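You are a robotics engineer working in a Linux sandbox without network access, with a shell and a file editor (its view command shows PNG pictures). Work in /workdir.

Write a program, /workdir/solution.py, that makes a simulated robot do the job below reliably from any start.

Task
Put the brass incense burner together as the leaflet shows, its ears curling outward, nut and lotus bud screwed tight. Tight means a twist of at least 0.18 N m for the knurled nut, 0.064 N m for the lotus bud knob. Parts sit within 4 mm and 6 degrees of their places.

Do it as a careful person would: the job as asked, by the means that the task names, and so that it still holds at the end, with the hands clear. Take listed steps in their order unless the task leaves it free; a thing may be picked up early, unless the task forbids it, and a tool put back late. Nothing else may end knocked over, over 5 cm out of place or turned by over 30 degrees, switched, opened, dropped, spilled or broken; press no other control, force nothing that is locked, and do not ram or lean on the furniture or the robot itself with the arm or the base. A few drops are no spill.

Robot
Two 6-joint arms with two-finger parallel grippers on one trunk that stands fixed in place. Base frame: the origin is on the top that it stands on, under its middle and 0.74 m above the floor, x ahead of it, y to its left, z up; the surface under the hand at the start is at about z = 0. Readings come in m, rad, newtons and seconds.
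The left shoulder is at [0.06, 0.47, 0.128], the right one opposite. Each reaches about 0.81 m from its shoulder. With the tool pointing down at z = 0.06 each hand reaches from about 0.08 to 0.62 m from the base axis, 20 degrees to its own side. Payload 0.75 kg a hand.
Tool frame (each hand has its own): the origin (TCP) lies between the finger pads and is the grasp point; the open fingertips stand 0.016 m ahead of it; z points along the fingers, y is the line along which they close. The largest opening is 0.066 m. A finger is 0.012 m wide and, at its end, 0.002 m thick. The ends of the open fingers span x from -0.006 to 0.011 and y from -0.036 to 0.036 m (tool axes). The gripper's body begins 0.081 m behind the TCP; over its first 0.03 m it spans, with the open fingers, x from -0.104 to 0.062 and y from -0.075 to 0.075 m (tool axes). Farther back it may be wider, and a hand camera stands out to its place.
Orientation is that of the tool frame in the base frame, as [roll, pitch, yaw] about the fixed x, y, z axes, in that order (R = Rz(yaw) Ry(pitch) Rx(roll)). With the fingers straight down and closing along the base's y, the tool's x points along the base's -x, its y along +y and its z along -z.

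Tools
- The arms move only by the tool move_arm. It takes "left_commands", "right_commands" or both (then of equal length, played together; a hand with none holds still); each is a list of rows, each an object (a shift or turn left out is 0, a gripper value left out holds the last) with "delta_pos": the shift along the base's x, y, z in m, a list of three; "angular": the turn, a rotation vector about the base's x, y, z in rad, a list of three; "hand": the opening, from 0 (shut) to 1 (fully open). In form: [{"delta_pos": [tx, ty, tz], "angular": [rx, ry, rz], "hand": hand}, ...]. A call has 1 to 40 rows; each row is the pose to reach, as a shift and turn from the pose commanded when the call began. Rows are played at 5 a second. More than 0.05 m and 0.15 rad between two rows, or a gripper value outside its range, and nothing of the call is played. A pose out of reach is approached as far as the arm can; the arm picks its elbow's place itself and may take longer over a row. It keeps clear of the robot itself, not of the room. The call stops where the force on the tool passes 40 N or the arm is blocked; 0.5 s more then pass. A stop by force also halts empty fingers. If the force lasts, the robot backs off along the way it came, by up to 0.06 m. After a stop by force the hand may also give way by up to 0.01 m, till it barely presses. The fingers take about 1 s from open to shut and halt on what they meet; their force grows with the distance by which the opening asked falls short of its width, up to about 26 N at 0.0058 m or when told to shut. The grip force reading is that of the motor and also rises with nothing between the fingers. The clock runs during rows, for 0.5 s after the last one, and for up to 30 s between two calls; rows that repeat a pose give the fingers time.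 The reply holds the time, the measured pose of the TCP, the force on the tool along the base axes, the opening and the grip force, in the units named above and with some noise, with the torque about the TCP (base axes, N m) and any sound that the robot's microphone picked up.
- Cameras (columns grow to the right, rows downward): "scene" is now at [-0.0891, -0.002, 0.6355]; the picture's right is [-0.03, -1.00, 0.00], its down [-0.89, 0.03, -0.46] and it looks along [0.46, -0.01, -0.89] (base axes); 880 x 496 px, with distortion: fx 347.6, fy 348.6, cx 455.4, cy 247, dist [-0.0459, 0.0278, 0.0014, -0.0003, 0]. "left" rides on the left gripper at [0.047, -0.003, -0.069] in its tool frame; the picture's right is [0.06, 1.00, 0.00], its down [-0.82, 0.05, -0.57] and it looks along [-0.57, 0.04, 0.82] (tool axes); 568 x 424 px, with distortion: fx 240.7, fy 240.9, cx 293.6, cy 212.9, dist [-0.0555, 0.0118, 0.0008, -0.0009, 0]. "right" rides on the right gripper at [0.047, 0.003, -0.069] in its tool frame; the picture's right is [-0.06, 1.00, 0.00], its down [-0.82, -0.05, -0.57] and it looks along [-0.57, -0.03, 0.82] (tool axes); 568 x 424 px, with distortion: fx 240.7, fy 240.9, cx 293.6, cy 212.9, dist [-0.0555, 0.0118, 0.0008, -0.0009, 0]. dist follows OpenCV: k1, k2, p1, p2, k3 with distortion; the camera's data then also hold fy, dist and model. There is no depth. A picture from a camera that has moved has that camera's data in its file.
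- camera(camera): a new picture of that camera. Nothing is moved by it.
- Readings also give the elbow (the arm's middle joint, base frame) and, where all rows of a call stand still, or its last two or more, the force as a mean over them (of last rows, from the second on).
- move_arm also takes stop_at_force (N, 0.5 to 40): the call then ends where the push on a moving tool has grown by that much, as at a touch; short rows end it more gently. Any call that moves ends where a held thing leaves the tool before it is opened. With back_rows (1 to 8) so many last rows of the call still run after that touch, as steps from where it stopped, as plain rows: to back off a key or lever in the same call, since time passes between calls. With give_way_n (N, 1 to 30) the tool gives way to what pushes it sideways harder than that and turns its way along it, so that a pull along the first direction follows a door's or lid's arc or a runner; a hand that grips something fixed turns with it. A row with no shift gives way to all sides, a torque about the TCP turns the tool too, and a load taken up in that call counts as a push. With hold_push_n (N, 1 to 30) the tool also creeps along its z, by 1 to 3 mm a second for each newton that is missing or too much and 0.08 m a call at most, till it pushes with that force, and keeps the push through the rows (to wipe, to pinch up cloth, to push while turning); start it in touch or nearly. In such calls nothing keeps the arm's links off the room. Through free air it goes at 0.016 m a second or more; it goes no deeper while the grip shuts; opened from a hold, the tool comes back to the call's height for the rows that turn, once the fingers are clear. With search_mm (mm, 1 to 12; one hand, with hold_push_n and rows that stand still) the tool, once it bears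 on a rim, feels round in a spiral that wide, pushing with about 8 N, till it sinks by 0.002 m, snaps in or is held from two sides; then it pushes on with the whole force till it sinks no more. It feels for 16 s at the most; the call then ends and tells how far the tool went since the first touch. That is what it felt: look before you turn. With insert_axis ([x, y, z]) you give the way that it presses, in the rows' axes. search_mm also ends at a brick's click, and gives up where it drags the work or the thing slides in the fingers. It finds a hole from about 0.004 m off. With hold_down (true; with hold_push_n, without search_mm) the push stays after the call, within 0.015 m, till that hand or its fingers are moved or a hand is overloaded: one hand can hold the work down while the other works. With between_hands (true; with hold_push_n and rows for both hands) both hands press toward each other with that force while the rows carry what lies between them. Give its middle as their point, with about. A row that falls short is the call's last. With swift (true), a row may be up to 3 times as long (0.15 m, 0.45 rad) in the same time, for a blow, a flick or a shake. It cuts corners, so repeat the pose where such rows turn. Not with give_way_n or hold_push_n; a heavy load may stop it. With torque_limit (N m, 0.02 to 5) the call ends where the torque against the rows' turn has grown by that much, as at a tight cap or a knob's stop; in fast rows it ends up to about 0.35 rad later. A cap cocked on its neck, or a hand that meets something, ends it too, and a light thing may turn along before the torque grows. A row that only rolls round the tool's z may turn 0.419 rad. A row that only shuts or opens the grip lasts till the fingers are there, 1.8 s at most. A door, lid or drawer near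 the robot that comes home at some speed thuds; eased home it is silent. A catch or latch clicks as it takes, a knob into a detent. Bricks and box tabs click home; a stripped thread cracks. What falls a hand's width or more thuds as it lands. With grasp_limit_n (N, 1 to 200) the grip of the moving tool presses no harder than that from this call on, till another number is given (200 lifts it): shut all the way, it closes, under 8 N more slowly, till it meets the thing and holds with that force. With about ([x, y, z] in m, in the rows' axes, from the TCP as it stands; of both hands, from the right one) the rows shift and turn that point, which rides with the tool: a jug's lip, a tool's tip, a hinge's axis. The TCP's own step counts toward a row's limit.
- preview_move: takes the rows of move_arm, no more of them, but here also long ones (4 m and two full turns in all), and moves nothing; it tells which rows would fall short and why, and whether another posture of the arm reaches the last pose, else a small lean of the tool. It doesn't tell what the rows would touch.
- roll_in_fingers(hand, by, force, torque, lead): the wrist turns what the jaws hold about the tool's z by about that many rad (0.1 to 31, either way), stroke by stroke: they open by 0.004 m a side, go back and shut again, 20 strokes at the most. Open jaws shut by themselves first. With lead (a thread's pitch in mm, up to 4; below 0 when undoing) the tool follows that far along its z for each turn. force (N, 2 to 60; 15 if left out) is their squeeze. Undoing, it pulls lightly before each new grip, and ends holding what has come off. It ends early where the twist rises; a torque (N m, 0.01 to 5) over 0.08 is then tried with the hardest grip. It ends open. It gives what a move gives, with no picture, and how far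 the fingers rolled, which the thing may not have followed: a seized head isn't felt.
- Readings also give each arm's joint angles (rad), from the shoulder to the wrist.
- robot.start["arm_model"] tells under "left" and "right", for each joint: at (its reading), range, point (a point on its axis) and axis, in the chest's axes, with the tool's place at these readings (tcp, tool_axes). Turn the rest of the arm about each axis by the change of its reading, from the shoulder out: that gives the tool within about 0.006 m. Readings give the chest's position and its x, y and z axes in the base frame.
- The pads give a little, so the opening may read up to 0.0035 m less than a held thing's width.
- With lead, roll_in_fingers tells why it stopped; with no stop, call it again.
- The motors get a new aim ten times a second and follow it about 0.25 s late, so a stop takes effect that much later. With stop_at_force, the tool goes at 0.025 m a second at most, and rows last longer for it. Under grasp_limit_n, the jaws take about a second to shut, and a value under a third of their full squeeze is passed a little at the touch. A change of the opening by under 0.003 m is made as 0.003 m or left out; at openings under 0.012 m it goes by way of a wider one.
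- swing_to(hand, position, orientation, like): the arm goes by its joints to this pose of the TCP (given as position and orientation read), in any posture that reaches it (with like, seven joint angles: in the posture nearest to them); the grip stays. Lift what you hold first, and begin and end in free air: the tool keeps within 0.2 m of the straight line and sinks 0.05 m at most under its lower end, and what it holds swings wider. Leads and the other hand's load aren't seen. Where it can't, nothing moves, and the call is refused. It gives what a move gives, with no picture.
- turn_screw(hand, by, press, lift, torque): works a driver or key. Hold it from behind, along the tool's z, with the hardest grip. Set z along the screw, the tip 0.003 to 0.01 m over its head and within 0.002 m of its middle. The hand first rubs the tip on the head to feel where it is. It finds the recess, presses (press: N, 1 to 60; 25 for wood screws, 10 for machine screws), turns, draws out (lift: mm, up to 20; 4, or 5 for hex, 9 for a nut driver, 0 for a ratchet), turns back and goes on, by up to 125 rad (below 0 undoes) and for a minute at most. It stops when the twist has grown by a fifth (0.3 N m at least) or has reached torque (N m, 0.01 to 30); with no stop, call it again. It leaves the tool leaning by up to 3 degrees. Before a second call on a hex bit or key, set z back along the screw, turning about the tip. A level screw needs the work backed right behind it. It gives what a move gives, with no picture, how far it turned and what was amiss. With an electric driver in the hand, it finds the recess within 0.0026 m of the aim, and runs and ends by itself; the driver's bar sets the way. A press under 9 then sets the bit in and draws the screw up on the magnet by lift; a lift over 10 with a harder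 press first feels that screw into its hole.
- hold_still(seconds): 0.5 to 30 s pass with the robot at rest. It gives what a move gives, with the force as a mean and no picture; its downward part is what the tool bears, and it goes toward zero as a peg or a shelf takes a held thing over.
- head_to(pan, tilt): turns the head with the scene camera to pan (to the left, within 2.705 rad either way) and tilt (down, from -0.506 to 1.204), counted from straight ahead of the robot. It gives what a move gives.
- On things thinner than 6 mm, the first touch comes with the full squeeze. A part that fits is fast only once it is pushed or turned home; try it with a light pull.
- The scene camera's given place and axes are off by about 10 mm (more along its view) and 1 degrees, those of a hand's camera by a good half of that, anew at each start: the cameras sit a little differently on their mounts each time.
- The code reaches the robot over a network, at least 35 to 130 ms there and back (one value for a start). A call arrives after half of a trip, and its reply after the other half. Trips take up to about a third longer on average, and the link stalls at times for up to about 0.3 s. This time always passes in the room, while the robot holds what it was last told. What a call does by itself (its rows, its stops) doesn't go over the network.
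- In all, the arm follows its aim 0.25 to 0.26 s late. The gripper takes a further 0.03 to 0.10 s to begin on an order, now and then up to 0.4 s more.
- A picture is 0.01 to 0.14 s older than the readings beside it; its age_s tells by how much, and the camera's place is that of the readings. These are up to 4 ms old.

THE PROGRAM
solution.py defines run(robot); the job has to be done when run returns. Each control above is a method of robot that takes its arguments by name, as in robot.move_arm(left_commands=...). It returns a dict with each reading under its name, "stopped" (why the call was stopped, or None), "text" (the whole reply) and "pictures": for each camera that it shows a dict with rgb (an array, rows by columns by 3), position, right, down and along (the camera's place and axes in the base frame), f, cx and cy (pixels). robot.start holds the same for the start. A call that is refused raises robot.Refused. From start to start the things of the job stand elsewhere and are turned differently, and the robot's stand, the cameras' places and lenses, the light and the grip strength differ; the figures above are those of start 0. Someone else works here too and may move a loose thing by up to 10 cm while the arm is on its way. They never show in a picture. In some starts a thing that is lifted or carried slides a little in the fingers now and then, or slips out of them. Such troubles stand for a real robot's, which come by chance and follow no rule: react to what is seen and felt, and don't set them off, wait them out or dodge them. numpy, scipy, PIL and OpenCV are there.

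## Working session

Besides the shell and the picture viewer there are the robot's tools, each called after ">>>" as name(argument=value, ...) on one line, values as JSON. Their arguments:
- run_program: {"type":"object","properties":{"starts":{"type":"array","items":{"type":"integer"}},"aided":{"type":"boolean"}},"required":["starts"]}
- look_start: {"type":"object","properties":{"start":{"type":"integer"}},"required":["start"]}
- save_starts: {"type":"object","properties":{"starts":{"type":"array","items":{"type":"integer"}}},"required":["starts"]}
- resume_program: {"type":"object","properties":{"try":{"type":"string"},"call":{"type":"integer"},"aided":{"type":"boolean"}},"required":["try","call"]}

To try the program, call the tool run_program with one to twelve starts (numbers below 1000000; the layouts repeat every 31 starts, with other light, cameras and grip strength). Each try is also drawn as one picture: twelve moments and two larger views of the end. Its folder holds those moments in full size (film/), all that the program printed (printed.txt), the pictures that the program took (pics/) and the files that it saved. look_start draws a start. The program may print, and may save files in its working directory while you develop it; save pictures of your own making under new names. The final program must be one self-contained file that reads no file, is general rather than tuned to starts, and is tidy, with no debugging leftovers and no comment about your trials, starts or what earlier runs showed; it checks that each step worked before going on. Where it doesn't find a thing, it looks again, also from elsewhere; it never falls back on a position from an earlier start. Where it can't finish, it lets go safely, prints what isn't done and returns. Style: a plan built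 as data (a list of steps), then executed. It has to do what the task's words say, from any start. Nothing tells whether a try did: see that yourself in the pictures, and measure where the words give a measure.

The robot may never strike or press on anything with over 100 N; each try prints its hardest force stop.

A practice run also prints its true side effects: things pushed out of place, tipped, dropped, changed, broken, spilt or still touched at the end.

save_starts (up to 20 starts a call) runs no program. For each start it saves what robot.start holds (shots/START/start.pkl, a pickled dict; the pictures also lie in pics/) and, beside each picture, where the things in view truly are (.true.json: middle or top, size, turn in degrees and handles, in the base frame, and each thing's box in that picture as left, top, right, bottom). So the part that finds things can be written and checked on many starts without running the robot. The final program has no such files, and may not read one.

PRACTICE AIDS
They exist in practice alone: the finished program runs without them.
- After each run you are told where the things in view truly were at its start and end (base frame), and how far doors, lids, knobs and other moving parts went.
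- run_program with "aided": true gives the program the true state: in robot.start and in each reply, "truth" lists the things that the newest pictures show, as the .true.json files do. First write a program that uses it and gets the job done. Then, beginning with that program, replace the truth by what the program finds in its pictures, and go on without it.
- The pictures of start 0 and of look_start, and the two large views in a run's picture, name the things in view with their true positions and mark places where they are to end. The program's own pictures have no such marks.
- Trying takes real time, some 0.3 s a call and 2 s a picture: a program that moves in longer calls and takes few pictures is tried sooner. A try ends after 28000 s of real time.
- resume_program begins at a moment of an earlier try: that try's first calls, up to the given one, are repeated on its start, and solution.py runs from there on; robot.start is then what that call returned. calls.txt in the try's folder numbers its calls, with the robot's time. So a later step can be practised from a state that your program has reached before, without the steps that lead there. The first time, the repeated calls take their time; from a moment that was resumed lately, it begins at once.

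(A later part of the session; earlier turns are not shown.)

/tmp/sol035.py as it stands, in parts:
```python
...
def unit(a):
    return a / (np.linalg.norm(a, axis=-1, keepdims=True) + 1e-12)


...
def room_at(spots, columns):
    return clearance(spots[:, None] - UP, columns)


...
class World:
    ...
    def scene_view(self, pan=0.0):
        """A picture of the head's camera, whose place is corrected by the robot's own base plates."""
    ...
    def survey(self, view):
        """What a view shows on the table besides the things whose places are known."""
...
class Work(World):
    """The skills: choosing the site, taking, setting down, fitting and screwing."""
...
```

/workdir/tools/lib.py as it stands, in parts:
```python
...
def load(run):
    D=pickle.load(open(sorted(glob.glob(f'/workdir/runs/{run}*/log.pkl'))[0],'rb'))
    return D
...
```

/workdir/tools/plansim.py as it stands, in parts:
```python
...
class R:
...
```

```bash
cd /workdir; wc -l src/*.py; diff -r /tmp/src035 src | head -400
```

```text
    81 src/a_head.py
   137 src/b_shapes.py
    92 src/c_parts.py
   278 src/d_vision.py
   106 src/e_survey.py
    78 src/f_belief.py
   198 src/g_arm.py
   137 src/h_grips.py
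   274 src/i_plan.py
   372 src/j_world.py
   541 src/k_work.py
    43 src/l_main.py
  2337 total
diff -r /tmp/src035/c_parts.py src/c_parts.py
62a63,71
> def against_rod():
>     """The ways in which the nut comes to rest when it is loose in the bowl: beside the rod, or leaning on its tip."""
>     ways = [(15.5 + 8 * np.cos(angle) ** 2, 17 + 3 * np.cos(angle) ** 2, angle, 84 - 15 * np.cos(angle)) for angle in np.arange(8) * np.pi / 4]
>     ways += [(11.5, 25, 0, 120), (16, 24, 0, 108), (10, 27, np.pi, 55), (15, 25, np.pi, 68)]
>     frames = np.array([pose([radius * MM, 0, height * MM], about(2, yaw) @ about(1, np.radians(tilt))) @ pose(-NUT.middle)
>                        for radius, height, yaw, tilt in ways])
>     return (pose(rotation=about(2, np.arange(30) * np.pi / 15))[:, None] @ frames).reshape(-1, 4, 4)
> 
> 
diff -r /tmp/src035/h_grips.py src/h_grips.py
122a123,127
>     def adrift(self):
>         """Whether it is the nut, and lies loose in the bowl."""
>         return self.name == "nut" and isinstance(self.parent, Thing) and self.parent.name == "bowl"
> 
>     @property
diff -r /tmp/src035/i_plan.py src/i_plan.py
56a57,63
> def room_in_bowl(points):
>     """For each set of points, given in the bowl's frame, its least distance from the inner wall and from the rod."""
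>     radius, height = np.hypot(points[..., 0], points[..., 1]) / MM, points[..., 2] / MM
>     wall = np.interp(height, (3, 16, 30, 62, 63), (24, 40, 46.2, 46.2, 200)) - radius
>     return np.min([wall, height - 3, np.maximum(radius - 6, height - 20)], 0).min(-1) * MM
> 
> 
190a198,214
> 
>     def fish(self):
>         """The best way to pinch the nut, by its sleeve or its head, where it lies loose in the bowl."""
>         thing = self.thing
>         pinches = [grip for height, width in ((6, 19.4), (11, 19.4), (24, 26.6), (28, 26.6), (33, 26.6))
>                    for grip in grips((0, 0, height), width, range(-165, 181, 15), range(0, 360, 12), depth=12, aside=3, room=11)]
>         tools, openings = thing.frame @ np.array([grip.frame for grip in pinches]), np.array([grip.opening for grip in pinches])
>         ways = np.array([tools, backed_off(tools, 0.015), backed_off(tools)])
>         room = room_in_bowl(place(inverse(thing.parent.frame) @ ways, FINGER_POINTS + FINGER_SIDES * openings[:, None, None])).min(0)
>         costs = [np.where(tools[:, 2, 2] > -0.7, np.inf, (np.maximum(8 * MM - room, 0) / MM) ** 2 / 2) + posture_cost(postures).max(0)
>                  + tight_cost(arm_clearance(arm, postures[0], openings, self.columns, self.burner))
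>                  + sum(3 * (arm is other) * (np.einsum("kij,ij->k", tools[:, :3, :3], tool[:3, :3]) > 2.8) for other, tool in thing.failed)
>                  for arm in self.arms for postures in [arm.backward(ways)]]
>         if not np.isfinite(costs).any():
>             raise Trouble("no hand gets at the nut in the bowl")
>         k, best = np.unravel_index(np.argmin(costs), np.shape(costs))
>         return Move(self.arms[k], pinches[best], thing.frame, thing.frame, False, np.min(costs))
diff -r /tmp/src035/j_world.py src/j_world.py
7a8
> PANS = (0, 0.5, -0.5)
153,156c154,158
<     def go_to_see(self, point, arms=None, across=0 * UP):
<         """Brings a hand over a point, so that a given direction runs across its picture. Returns its arm."""
<         tools = np.array([tool_at(point, yaw, pitch) @ pose([-0.03, 0, -0.085])
<                           for yaw in np.arange(12) * np.pi / 6 for pitch in (-0.3, 0, 0.3, 0.6)])
---
>     def go_to_see(self, point, arms=None, across=0 * UP, height=0.0):
>         """Brings a hand over a point, so that a given direction runs across its picture; given a height,
>         it looks down from there as steeply as it can. Returns its arm."""
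>         yaw, pitch = np.array(list(product(np.arange(12) * np.pi / 6, (-0.3, 0, 0.3, 0.6)))).T
>         tools = tool_at(point, yaw, pitch) @ pose(-height * UP if height else [-0.03, 0, -0.085])
163c165
<                          + 100 * bool(arm.load) + 0.5 * (arm is not self.working_arm))
---
>                          + 10 * bool(height) * pitch + 100 * bool(arm.load) + 0.5 * (arm is not self.working_arm))
200c202,203
<         for other in [other for other in alike if other.parent is None] or [thing]:
---
>         stood_up = [other for other in alike if other.name in SMALL and other.inspected and other.frame[2, 2] > 0.99]
>         for other in [other for other in alike if other.parent is None and other not in stood_up] or [thing]:
246c249
<                 thing.seated = thing.on_burner
---
>                 thing.seated = thing.on_burner and not thing.adrift
250a254,270
>     def look_in_bowl(self, thing):
>         """Tells whether the nut lies loose in the bowl."""
>         bowl = self.things["bowl"]
>         if thing.name != "nut" or not bowl.seated:
>             return False
>         arm = self.go_to_see(bowl.middle, height=0.11)
>         self.look(arm, bowl)
>         view, others = arm.view(), BASIN.at(bowl.frame) + bowl.root.solid
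>         fits = [Fit(view, thing.shape, frame, spread([2, 2, 1], [4, 4, 7]), others) for frame in bowl.frame @ against_rod()]
>         for fit in fits:
>             fit.settle(fit.frame, fit.edges(fit.frame), (6, 4, 3, 2))
>         fit = max((fit.run(8) for fit in sorted(fits, key=lambda other: -other.merit)[:10]), key=lambda other: other.merit)
>         if fit.quality > SURE_FIT:
>             thing.put(bowl, inverse(bowl.frame) @ fit.frame, spread(1.5, 4))
>             thing.inspected, thing.seated = True, False
>         return fit.quality > SURE_FIT
> 
270c290
<         for pan in (0, 0.5, -0.5):
---
>         for pan in PANS:
272,273c292,303
<         for x, y in ((0.3, 0.1), (0.3, -0.1), (0.12, 0.2), (0.12, -0.2), (0.35, 0.3), (0.35, -0.3)):
<             yield self.go_to_see(np.array([x, y, 0.17])).view()
---
>         for spot in self.hiding_places():
>             arm = self.go_to_see(spot, height=0.2)
>             self.look(arm, *[thing for thing in self.known() if thing.name in LARGE and thing.root not in self.missing])
>             yield arm.view()
> 
>     def hiding_places(self):
>         """Spots to look at from close by: round the burner, then all over the table; first near where the thing was."""
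>         foot, thing = self.things["foot"], self.missing[0]
>         last = thing.middle if thing in self.known() else 0 * UP
>         ring = foot.middle * [1, 1, 0] + 0.1 * about(2, np.arange(4) * np.pi / 2)[:, :, 0] if foot in self.known() else []
>         table = np.array([(x, y, 0) for x in (0.05, 0.3) for y in (-0.3, -0.12, 0.12, 0.3)])
>         return [spot for spots in (ring, table) for spot in sorted(spots, key=lambda spot: np.linalg.norm(spot - last))]
292a323,324
>         survey.patches = [(where, patch) for where, patch in survey.patches
>                           if room_at(where[None], self.leaflet)[0] > 0 and unit(view.eye - where)[2] > 0.52]
304c336
<         for view in self.viewpoints() if self.missing else ():
---
>         for count, view in enumerate(self.viewpoints() if self.missing else ()):
307c339,340
<             self.missing = [thing for thing in unsure if not (self.pick_out(survey, thing, FAIR_MATCH) or self.look_in_hollows(thing))]
---
>             self.missing = [thing for thing in unsure if not (self.pick_out(survey, thing, FAIR_MATCH) or self.look_in_hollows(thing)
>                                                               or count == len(PANS) - 1 and self.look_in_bowl(thing))]
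diff -r /tmp/src035/k_work.py src/k_work.py
137a138,139
>                 if thing.adrift and not self.look_in_bowl(thing):
>                     raise self.lose(thing)
139c141,142
<                 self.take(thing, self.planner(thing).choose(*goals(), **manner))
---
>                 planner = self.planner(thing)
>                 self.take(thing, planner.fish() if thing.adrift else planner.choose(*goals(), **manner))
153a157,158
>         elif thing.parent is None and not np.isfinite(cost):
>             raise self.lose(thing)
```

```bash
cd /workdir; cp tools/sol035.py solution.py; python - <<'E'
import json
T=json.load(open('/workdir/shots/0/pics/000_scene.true.json'))['things']
for o in T: print({k:o[k] for k in o if k in('name','centre','size')})
E
cat > /tmp/b6.py <<'E'
import sys; sys.path.insert(0,'/workdir/tools')
from plansim import *
worst=[]
for s in range(31):
    st=pickle.load(open(f'/workdir/shots/{s}/start.pkl','rb')); w=Work(R(st)); v=w.scene_view(); w.survey(v)
    T=json.load(open(f'/workdir/shots/{s}/pics/000_scene.true.json'))['things']
    c=np.array([o['centre'] for o in T if 'leaflet' not in o['name']]); worst.append((s,round(1e3*room_at(c,w.leaflet).min()) if len(w.leaflet) else None,round(unit(v.eye-c)[:,2].min(),2)))
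print([(a,b,float(c)) for a,b,c in worst])
E
timeout 500 python /tmp/b6.py
```

```text
{'name': 'burner foot', 'centre': [0.181, -0.047, 0.04], 'size': [0.132, 0.132, 0.08]}
{'name': 'burner stem', 'centre': [0.399, -0.427, 0.018], 'size': [0.05, 0.05, 0.036]}
{'name': 'burner bowl', 'centre': [0.182, 0.143, 0.028], 'size': [0.157, 0.112, 0.056]}
{'name': 'burner ear', 'centre': [0.187, 0.3, 0.05], 'size': [0.039, 0.011, 0.085]}
{'name': 'burner ear', 'centre': [0.204, 0.377, 0.05], 'size': [0.039, 0.011, 0.085]}
{'name': 'burner neck', 'centre': [0.337, -0.226, 0.014], 'size': [0.108, 0.108, 0.028]}
{'name': 'copper ash cup', 'centre': [0.282, -0.368, 0.018], 'size': [0.055, 0.055, 0.036]}
{'name': 'burner lid', 'centre': [0.456, 0.251, 0.037], 'size': [0.072, 0.072, 0.073]}
{'name': 'knurled nut', 'centre': [0.108, -0.239, 0.013], 'size': [0.027, 0.027, 0.039]}
{'name': 'lotus bud knob', 'centre': [0.424, 0.134, 0.013], 'size': [0.027, 0.027, 0.042]}
{'name': 'leaflet', 'centre': [0.58, -0.165, 0.133], 'size': [0.42, 0.193, 0.265]}
{'name': 'ear stand', 'centre': [0.195, 0.339, 0.014], 'size': [0.12, 0.06, 0.028]}
[(0, 92, 0.69), (1, 107, 0.69), (2, 169, 0.75), (3, 149, 0.72), (4, 96, 0.76), (5, 86, 0.71), (6, 52, 0.7), (7, 57, 0.68), (8, 106, 0.69), (9, 67, 0.71), (10, 91, 0.7), (11, 157, 0.71), (12, 75, 0.72), (13, 139, 0.74), (14, 80, 0.69), (15, 77, 0.65), (16, 124, 0.73), (17, 150, 0.69), (18, 76, 0.67), (19, 131, 0.7), (20, 80, 0.7), (21, 92, 0.74), (22, 80, 0.7), (23, 83, 0.72), (24, 151, 0.7), (25, 86, 0.68), (26, 120, 0.75), (27, 121, 0.73), (28, 90, 0.74), (29, 125, 0.7), (30, 104, 0.7)]
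```

```bash
cd /workdir; cat src/j_world.py
```

```text
# ---------------------------------------------------------------- seeing where things are

LARGE, SMALL = ("foot", "bowl", "stand", "neck", "lid", "cup", "stem"), ("nut", "bud")
LOOK_ALIKES = (("nut", "bud"), ("cup", "stem"))
FAINT_FIT, GOOD_FIT, SURE_FIT = 0.15, 0.25, 0.35
FAIR_MATCH, SURE_MATCH = 0.6, 0.8
PANS = (0, 0.5, -0.5)
PARKING = {"left": np.array([0.28, 0.42, 0.24]), "right": np.array([0.28, -0.42, 0.24])}


class World:
    """The arms and the things, and the looking that keeps track of them."""

    def __init__(self, robot):
        self.robot, self.belief = robot, Belief()
        self.arms = [Arm(robot, side, self.belief) for side in ARM_BASES]
        self.things = {name: Thing(self.belief, name) for name in (*LARGE, *SMALL, "first ear", "second ear")}
        for name, local in zip(("first ear", "second ear"), IN_STAND):
            self.things[name].put(self.things["stand"], local, spread([0.6, 0.6, 0.3], 1.5))
        self.head, self.working_arm = robot.start["head pan, tilt"], self.arms[0]
        self.scene_mount, self.table, self.leaflet, self.missing = None, None, np.zeros((0, 4)), []

    def known(self):
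        return [thing for thing in self.things.values() if thing.root.local is not None]

    def columns(self, things):
        solids = [STAND_IN_BLOCKS.at(thing.frame) if thing.name == "stand" else thing.solid for thing in things]
        return [column for solid in solids for column in columns_of(solid)]

    def obstacles(self, *without):
        """Columns for all that stands on the table: those of everything else, and those of the burner."""
        things = [thing for thing in self.known() if thing not in without and not thing.grip]
        burner = [thing for thing in things if thing.root.name == "foot"]
        loose = [thing for thing in things if thing not in burner]
        return [*ROBOT_COLUMNS, *self.leaflet, *self.columns(loose)], self.columns(burner)

    def inset(self, points):
        """How far points lie inside the table's edges."""
        return -(points[..., :2] @ self.table[:, :2].T + self.table[:, 2]).max(-1)

    def planner(self, thing):
        return Planner(self.arms, thing, *self.obstacles(thing), SPOTS[self.inset(SPOTS) > 0.08])

    def other(self, arm):
        return self.arms[arm is self.arms[0]]

    def in_way_of(self, arm):
        loose, burner = self.obstacles()
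        return loose + burner + ([] if self.is_parked(self.other(arm)) else arm_columns(self.other(arm)))

    def travel(self, arm, goal, opening=None):
        arm.follow(route(arm, goal, opening or arm.width, self.in_way_of(arm)), opening)

    def is_parked(self, arm):
        return np.linalg.norm(arm.frame[:3, 3] - PARKING[arm.side]) < 0.05

    def park(self, arm):
        spot = PARKING[arm.side]
        if not self.is_parked(arm):
            keep = arm.load and shifted(arm.frame, spot - arm.frame[:3, 3])
            self.travel(arm, keep if keep is not None and np.isfinite(posture_cost(arm.backward(keep))) else tool_at(spot, 0))

    # ------------------------------------------------------------ close looks

    def calibrate(self, arm):
        """Finds how the hand's camera sits, from where it sees its own fingers."""
        view = arm.view("robot")
        fit = Fit(view, FingerOutline(arm.width), arm.frame, spread(6, 0.5)).run()
        if fit.quality > 0.3:
            departure, noise = fit.evidence()
            point = arm.frame[:3, 3]
            self.belief.update(arm.slope(point) - arm.camera.slope(point), departure, noise + spread(0.4, 0.5))
        return fit.quality > 0.3

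    def neighbours(self, thing, riders=False):
        near = [other.solid for other in self.known() if other is not thing and not (riders and other.root is thing)
                and (other.grip or np.linalg.norm((other.middle - thing.middle)[:2]) < 0.11)]
        return sum(near[1:], near[0]) if near else None

    def sight_line(self, arm, thing):
        """How all errors show in the thing's pose as this hand's camera sees it."""
        return thing.slope(thing.middle) - arm.camera.slope(thing.middle)

    def fit(self, arm, view, thing):
        """Fits a thing where it is expected; one that is held and fits badly may have swung round between the pads."""
        loose, others = thing.own_slope(thing.middle), self.neighbours(thing)
        covariance = 1.5 * self.belief.doubt(self.sight_line(arm, thing)) + loose @ thing.freedom @ loose.T + spread(1, 1)
        fit = Fit(view, thing.shape, thing.frame, covariance, others).run()
        if thing.grip and fit.quality < SURE_FIT:
            angles = np.radians(np.outer([13, -13], range(1, 4 if thing.kind.round else 6))).ravel()
            swings = [turned(thing.local, [0, angle, 0], 7 * MM * UP) for angle in angles]
            swung = max((Fit(view, thing.shape, thing.ground @ local, covariance, others).run(4) for local in swings),
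                        key=lambda other: other.merit)
            if swung.quality > max(SURE_FIT, fit.quality + 0.12):
                thing.put(thing.parent, inverse(thing.ground) @ swung.expected, thing.freedom)
                return swung
        return fit

    def evidence(self, thing, fit):
        """A fit's departure and its noise; the model's own faults show most in distance, and in a small part's tilt."""
        departure, noise = fit.evidence()
        sight = np.r_[thing.middle - fit.view.eye, 0, 0, 0]
        size = np.linalg.norm(thing.shape.corners - thing.shape.middle, axis=1).max()
        return departure + thing.kind.swell * sight, noise + spread(0.25, 0.04 / size) + thing.kind.haze ** 2 * np.outer(sight, sight)

    def learn(self, arm, thing, fit):
        """Takes in a fit; one that surprises means that the thing has moved, or that the fit is wrong."""
        slope = self.sight_line(arm, thing)
        departure, noise = self.evidence(thing, fit)
        surprise = self.belief.surprise(slope, departure, noise)
        if surprise > 20:
            carried_off = not thing.grip and np.linalg.norm(fit.departure(fit.frame)[:3]) > 0.015
            if carried_off or fit.quality < SURE_FIT:
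                return False
            self.belief.loosen(thing.slot, thing.freedom * min(surprise / 60, 1))
            if not thing.grip:
                arm.unsettle(0.9)
        self.belief.update(slope, departure, noise)
        return True

    def look(self, arm, *things, stuff="parts", least=GOOD_FIT):
        """Fits these things in a new picture of the hand's camera. Returns those that were seen."""
        view, seen = arm.view(stuff), []
        for thing in things:
            left, right = (fingers(hand.width).at(hand.frame) for hand in self.arms)
            view.frame, view.screen = arm.camera.frame, left + right
            fit = self.fit(arm, view, thing)
            if fit.quality > least and fit.count > 25 and self.learn(arm, thing, fit):
                seen.append(thing)
        return seen

    def lose(self, thing):
        """Notes a thing as one to look for, and returns the trouble to raise."""
        if thing not in self.missing:
            self.missing.append(thing)
            thing.hollows += [(thing.parent, thing.local)] if isinstance(thing.parent, Thing) else []
        return Trouble(f"the {thing.name} is not where it was")

    def see(self, arm, *things, least=GOOD_FIT):
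        seen = self.look(arm, *things, least=least)
        for thing in things:
            if thing not in seen:
                raise self.lose(thing.root)

    def shows(self, arm, tool, things):
        """How many edge points of these things the hand's camera would see from a pose."""
        view = View(self.robot.start["pictures"][arm.side], tool @ arm.camera.local)
        screen = fingers(arm.width).at(tool)
        screen = screen + arm.load.shape.at(tool @ arm.load.local) if arm.load else screen
        points = np.concatenate([thing.solid.edges(view.eye, 5 * MM)[0] for thing in things])
        return (view.is_open(view.pixels(points)) * (screen.last_hit(points, unit(view.eye - points)) < 0)).sum()

    def go_to_see(self, point, arms=None, across=0 * UP, height=0.0):
        """Brings a hand over a point, so that a given direction runs across its picture; given a height,
        it looks down from there as steeply as it can. Returns its arm."""
        yaw, pitch = np.array(list(product(np.arange(12) * np.pi / 6, (-0.3, 0, 0.3, 0.6)))).T
        tools = tool_at(point, yaw, pitch) @ pose(-height * UP if height else [-0.03, 0, -0.085])
        loose, burner = self.obstacles()
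        costs = []
        for arm in arms or self.arms:
            postures = arm.backward(tools)
            room = arm_clearance(arm, postures, FULL_OPENING, loose + burner)
            costs.append(posture_cost(postures) + tight_cost(room - 0.015) + 3 * (tools[:, :3, 0] @ across) ** 2
                         + 10 * bool(height) * pitch + 100 * bool(arm.load) + 0.5 * (arm is not self.working_arm))
        if not np.isfinite(costs).any():
            raise Trouble("no hand gets there to look")
        k, best = np.unravel_index(np.argmin(costs), np.shape(costs))
        arm = self.take_turn((arms or self.arms)[k])
        self.travel(arm, tools[best], None if arm.load else FULL_OPENING)
        return arm

    def post_watcher(self, worker, frame):
        """Brings the free hand to where its camera sees a place along the worker's line of closing. Returns its arm."""
        arm = self.other(worker)
        yaw, distance, slant, askance = (grid.ravel() for grid in np.meshgrid(
            np.arange(24) * np.pi / 12, (0.19, 0.22, 0.25, 0.28), (0.45, 0.6), (-0.4, 0, 0.4)))
        sights = (about(2, yaw) @ about(1, slant))[:, :, 0]
        axes = about(2, yaw + askance) @ about(1, np.pi / 2 + slant + 0.22)
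        tools = pose(frame[:3, 3] - sights * distance[:, None] - axes @ arm.mount[:3, 3], axes)
        postures = arm.backward(tools)
        costs = (posture_cost(postures) + tight_cost(arm_clearance(arm, postures, FULL_OPENING, self.in_way_of(arm)) - 0.01)
                 + 8 * (sights @ np.cross(worker.frame[:3, 1], UP)) ** 2 + 12 * np.maximum(sights @ frame[:3, 0] - 0.4, 0)
                 + 25 * distance + slant + abs(askance))
        if arm.load or not np.isfinite(costs).any():
            return None
        self.travel(arm, tools[costs.argmin()], FULL_OPENING)
        return arm

    def take_turn(self, arm):
        """Only one arm works over the table at a time."""
        self.park(self.other(arm))
        self.working_arm = arm
        return arm

    def inspect(self, thing):
        """Tells from close by which way a part lies, and whether it is that part or its look-alike."""
        arm = self.go_to_see(thing.middle)
        view, middle, fits = arm.view(), thing.middle, []
        covariance = 1.5 * self.belief.doubt(self.sight_line(arm, thing)) + spread([5, 5, 1], [1, 1, 25])
        alike = [self.things[name] for pair in LOOK_ALIKES if thing.name in pair for name in pair]
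        stood_up = [other for other in alike if other.name in SMALL and other.inspected and other.frame[2, 2] > 0.99]
        for other in [other for other in alike if other.parent is None and other not in stood_up] or [thing]:
            for k, rest in enumerate((*other.kind.rests, *other.kind.fallen)):
                likely = 0.05 * (other is thing) + 0.05 * (k < len(other.kind.rests))
                for yaw in other.kind.yaws(rest, 4):
                    frame = pose(rotation=about(2, yaw + heading(thing.frame @ inverse(rest)))) @ rest
                    frame = shifted(frame, (middle - place(frame, other.shape.middle)) * [1, 1, 0])
                    fit = Fit(view, other.shape, frame, covariance, self.neighbours(thing)).run(4, np.radians([-30, 0, 30]))
                    fits.append((fit.merit + 1.5 * view.contrast(other.shape, fit.frame) + likely, fit, other))
        _, fit, other = max(fits, key=lambda found: found[0])
        if fit.quality < FAINT_FIT:
            raise self.lose(thing)
        if other is not thing:
            thing.lay(other.frame, 5, 30)
        fit.expected = turned(fit.expected, fit.departure(fit.frame)[5] * UP, place(fit.expected, other.shape.middle))
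        other.lay(fit.expected, 5, 10)
        other.inspected = True
        self.learn(arm, other, fit)
        if other is not thing:
            raise Trouble(f"the {other.name} was taken for the {thing.name}")

    def find_sockets(self):
        """The bowl may have turned unseen: its round body tells nothing of that, so the sockets are sought all round."""
        bowl = self.things["bowl"]
        arm = self.go_to_see(bowl.middle + 0.07 * UP, across=bowl.frame[:3, 0])
        self.see(arm, bowl)
        view, basin = arm.view(), BASIN.at(bowl.frame)
        fits = [Fit(view, SOCKETS, frame, spread(0.5, [0.3, 0.3, 4]), basin)
                for frame in bowl.frame @ pose(rotation=about(2, np.radians(np.arange(-90, 90, 6))))]
        for fit in fits:
            fit.settle(fit.frame, fit.edges(fit.frame), (6, 4, 3, 2))
        fit = max(fits, key=lambda other: other.quality)
        if fit.quality < GOOD_FIT:
            raise self.lose(bowl.root)
        bowl.root.local = turned(bowl.root.local, heading(inverse(bowl.frame) @ fit.frame) * UP, bowl.middle)
        self.belief.loosen(bowl.root.slot, spread(0, [0, 0, 2]))
        self.see(arm, bowl)

    def look_in_hollows(self, thing):
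        """Tells whether a thing that slipped out has dropped into a seat."""
        while thing.hollows:
            support, local = thing.hollows.pop()
            frame, spot = thing.frame, support.frame @ local
            arm = self.go_to_see(place(spot, thing.shape.middle) + 0.03 * UP, across=spot[:3, 0] * (not thing.kind.round))
            self.look(arm, support)
            thing.put(support, local, spread(1, 2))
            if self.fit(arm, arm.view(), thing).quality > SURE_FIT and self.look(arm, thing):
                thing.seated = thing.on_burner and not thing.adrift
                return True
            thing.lay(frame, 5, 30)
        return False

    def look_in_bowl(self, thing):
        """Tells whether the nut lies loose in the bowl."""
        bowl = self.things["bowl"]
        if thing.name != "nut" or not bowl.seated:
            return False
        arm = self.go_to_see(bowl.middle, height=0.11)
        self.look(arm, bowl)
        view, others = arm.view(), BASIN.at(bowl.frame) + bowl.root.solid
        fits = [Fit(view, thing.shape, frame, spread([2, 2, 1], [4, 4, 7]), others) for frame in bowl.frame @ against_rod()]
        for fit in fits:
            fit.settle(fit.frame, fit.edges(fit.frame), (6, 4, 3, 2))
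        fit = max((fit.run(8) for fit in sorted(fits, key=lambda other: -other.merit)[:10]), key=lambda other: other.merit)
        if fit.quality > SURE_FIT:
            thing.put(bowl, inverse(bowl.frame) @ fit.frame, spread(1.5, 4))
            thing.inspected, thing.seated = True, False
        return fit.quality > SURE_FIT

    # ------------------------------------------------------------ surveys of the table

    def scene_view(self, pan=0.0):
        """A picture of the head's camera, whose place is corrected by the robot's own base plates."""
        if pan:
            self.robot.head_to(pan=self.head[0] + pan, tilt=min(self.head[1], 1.2))
        picture = self.robot.camera(camera="scene")["pictures"]["scene"]
        if pan:
            self.robot.head_to(pan=self.head[0], tilt=min(self.head[1], 1.2))
        frame = camera_pose(picture)
        if self.scene_mount is None:
            others = sum((TURRET.at(base) for base in ARM_BASES.values()), Shape(box(-60, 0, 60, 61, 62)))
            fit = Fit(View(picture, stuff="robot"), LANDMARKS, np.eye(4), spread([10, 10, 16], 0.9), others).run()
            self.scene_mount = inverse(frame) @ inverse(fit.frame) @ frame
        return View(picture, frame @ self.scene_mount)

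    def viewpoints(self):
        for arm in self.arms:
            self.park(arm)
        for pan in PANS:
            yield self.scene_view(pan)
        for spot in self.hiding_places():
            arm = self.go_to_see(spot, height=0.2)
            self.look(arm, *[thing for thing in self.known() if thing.name in LARGE and thing.root not in self.missing])
            yield arm.view()

    def hiding_places(self):
        """Spots to look at from close by: round the burner, then all over the table; first near where the thing was."""
        foot, thing = self.things["foot"], self.missing[0]
        last = thing.middle if thing in self.known() else 0 * UP
        ring = foot.middle * [1, 1, 0] + 0.1 * about(2, np.arange(4) * np.pi / 2)[:, :, 0] if foot in self.known() else []
        table = np.array([(x, y, 0) for x in (0.05, 0.3) for y in (-0.3, -0.12, 0.12, 0.3)])
        return [spot for spots in (ring, table) for spot in sorted(spots, key=lambda spot: np.linalg.norm(spot - last))]

    def note_leaflet(self, middle, back, half):
        along = np.outer(np.linspace(-half + 0.02, half - 0.02, 9), [-back[1], back[0]])
        self.leaflet = [(*point, radius, top) for behind, radius, top in ((0.035, 0.04, 0.13), (0.09, 0.065, 0.27))
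                        for point in middle + behind * back + along]

    def note_gone(self, survey):
        """A thing has gone where the bare table shows in its place."""
        for thing in self.known():
            if thing.parent is None and survey.bare_share(thing.shape, thing.frame) > 0.75:
                self.lose(thing)

    def survey(self, view):
        """What a view shows on the table besides the things whose places are known."""
        survey = Survey(view)
        if self.table is None:
            self.table = survey.table_edges()
        if survey.leaflet and not len(self.leaflet):
            self.note_leaflet(*survey.leaflet)
        survey.patches = [(where, patch) for where, patch in survey.patches
                          if room_at(where[None], self.leaflet)[0] > 0 and unit(view.eye - where)[2] > 0.52]
        for thing in self.known():
            if thing.root not in self.missing:
                survey.explain(thing.shape, thing.frame)
        return survey

    def take_stock(self):
        self.note_gone(Survey(self.scene_view()))
        self.find()

    def find(self):
        """Looks over the table, from one place after another, until all that is missing is found."""
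        for count, view in enumerate(self.viewpoints() if self.missing else ()):
            survey = self.survey(view)
            unsure = [thing for thing in self.missing if thing.name in SMALL or not self.pick_out(survey, thing, SURE_MATCH)]
            self.missing = [thing for thing in unsure if not (self.pick_out(survey, thing, FAIR_MATCH) or self.look_in_hollows(thing)
                                                              or count == len(PANS) - 1 and self.look_in_bowl(thing))]
            if not self.missing:
                return
        if self.missing:
            raise Trouble(f"the {self.missing[0].name} is not to be seen")

    def pick_out(self, survey, thing, least):
        """Gives a thing the patch that its silhouette matches best, if that is well enough."""
        riders = [other for other in self.things.values() if other is not thing and other.root is thing]
        if thing.local is None:
            thing.local, first = np.eye(4), True
        else:
            first = False
        shape = sum((other.shape.at(inverse(thing.frame) @ other.frame) for other in riders), thing.shape)
        kind = KINDS["bowl"] if self.things["bowl"] in riders else thing.kind
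        rests, fallen = (thing.kind.rests[:1], []) if first or riders else (thing.kind.rests, thing.kind.fallen)
        found = [(score - 0.08 * odd, frame, odd) for odd, ways in enumerate((rests, fallen)) for rest in ways
                 for score, frame in survey.candidates(shape, rest, kind.yaws(rest, 16 if kind.round else 48))]
        score, frame, odd = max(found, key=lambda match: match[0], default=(0, None, 0))
        if score < least:
            thing.local = None if first else thing.local
            return False
        survey.explain(shape, frame)
        if riders and not first and (frame[:3, 0] @ thing.frame[:3, 0]) < 0:
            frame = frame @ HALF_TURN
        unmoved = not first and np.linalg.norm(place(frame, thing.shape.middle) - thing.middle) < 0.01
        if unmoved:
            # The fault lay with the hand that missed it, or it lies otherwise than it seems to.
            self.working_arm.unsettle(0.8, first=0)
        thing.lay(frame, 4, 10)
        thing.hollows.clear()
        thing.inspected, thing.seated = len(thing.kind.rests) == 1 and not (odd or unmoved), False
        return True
```

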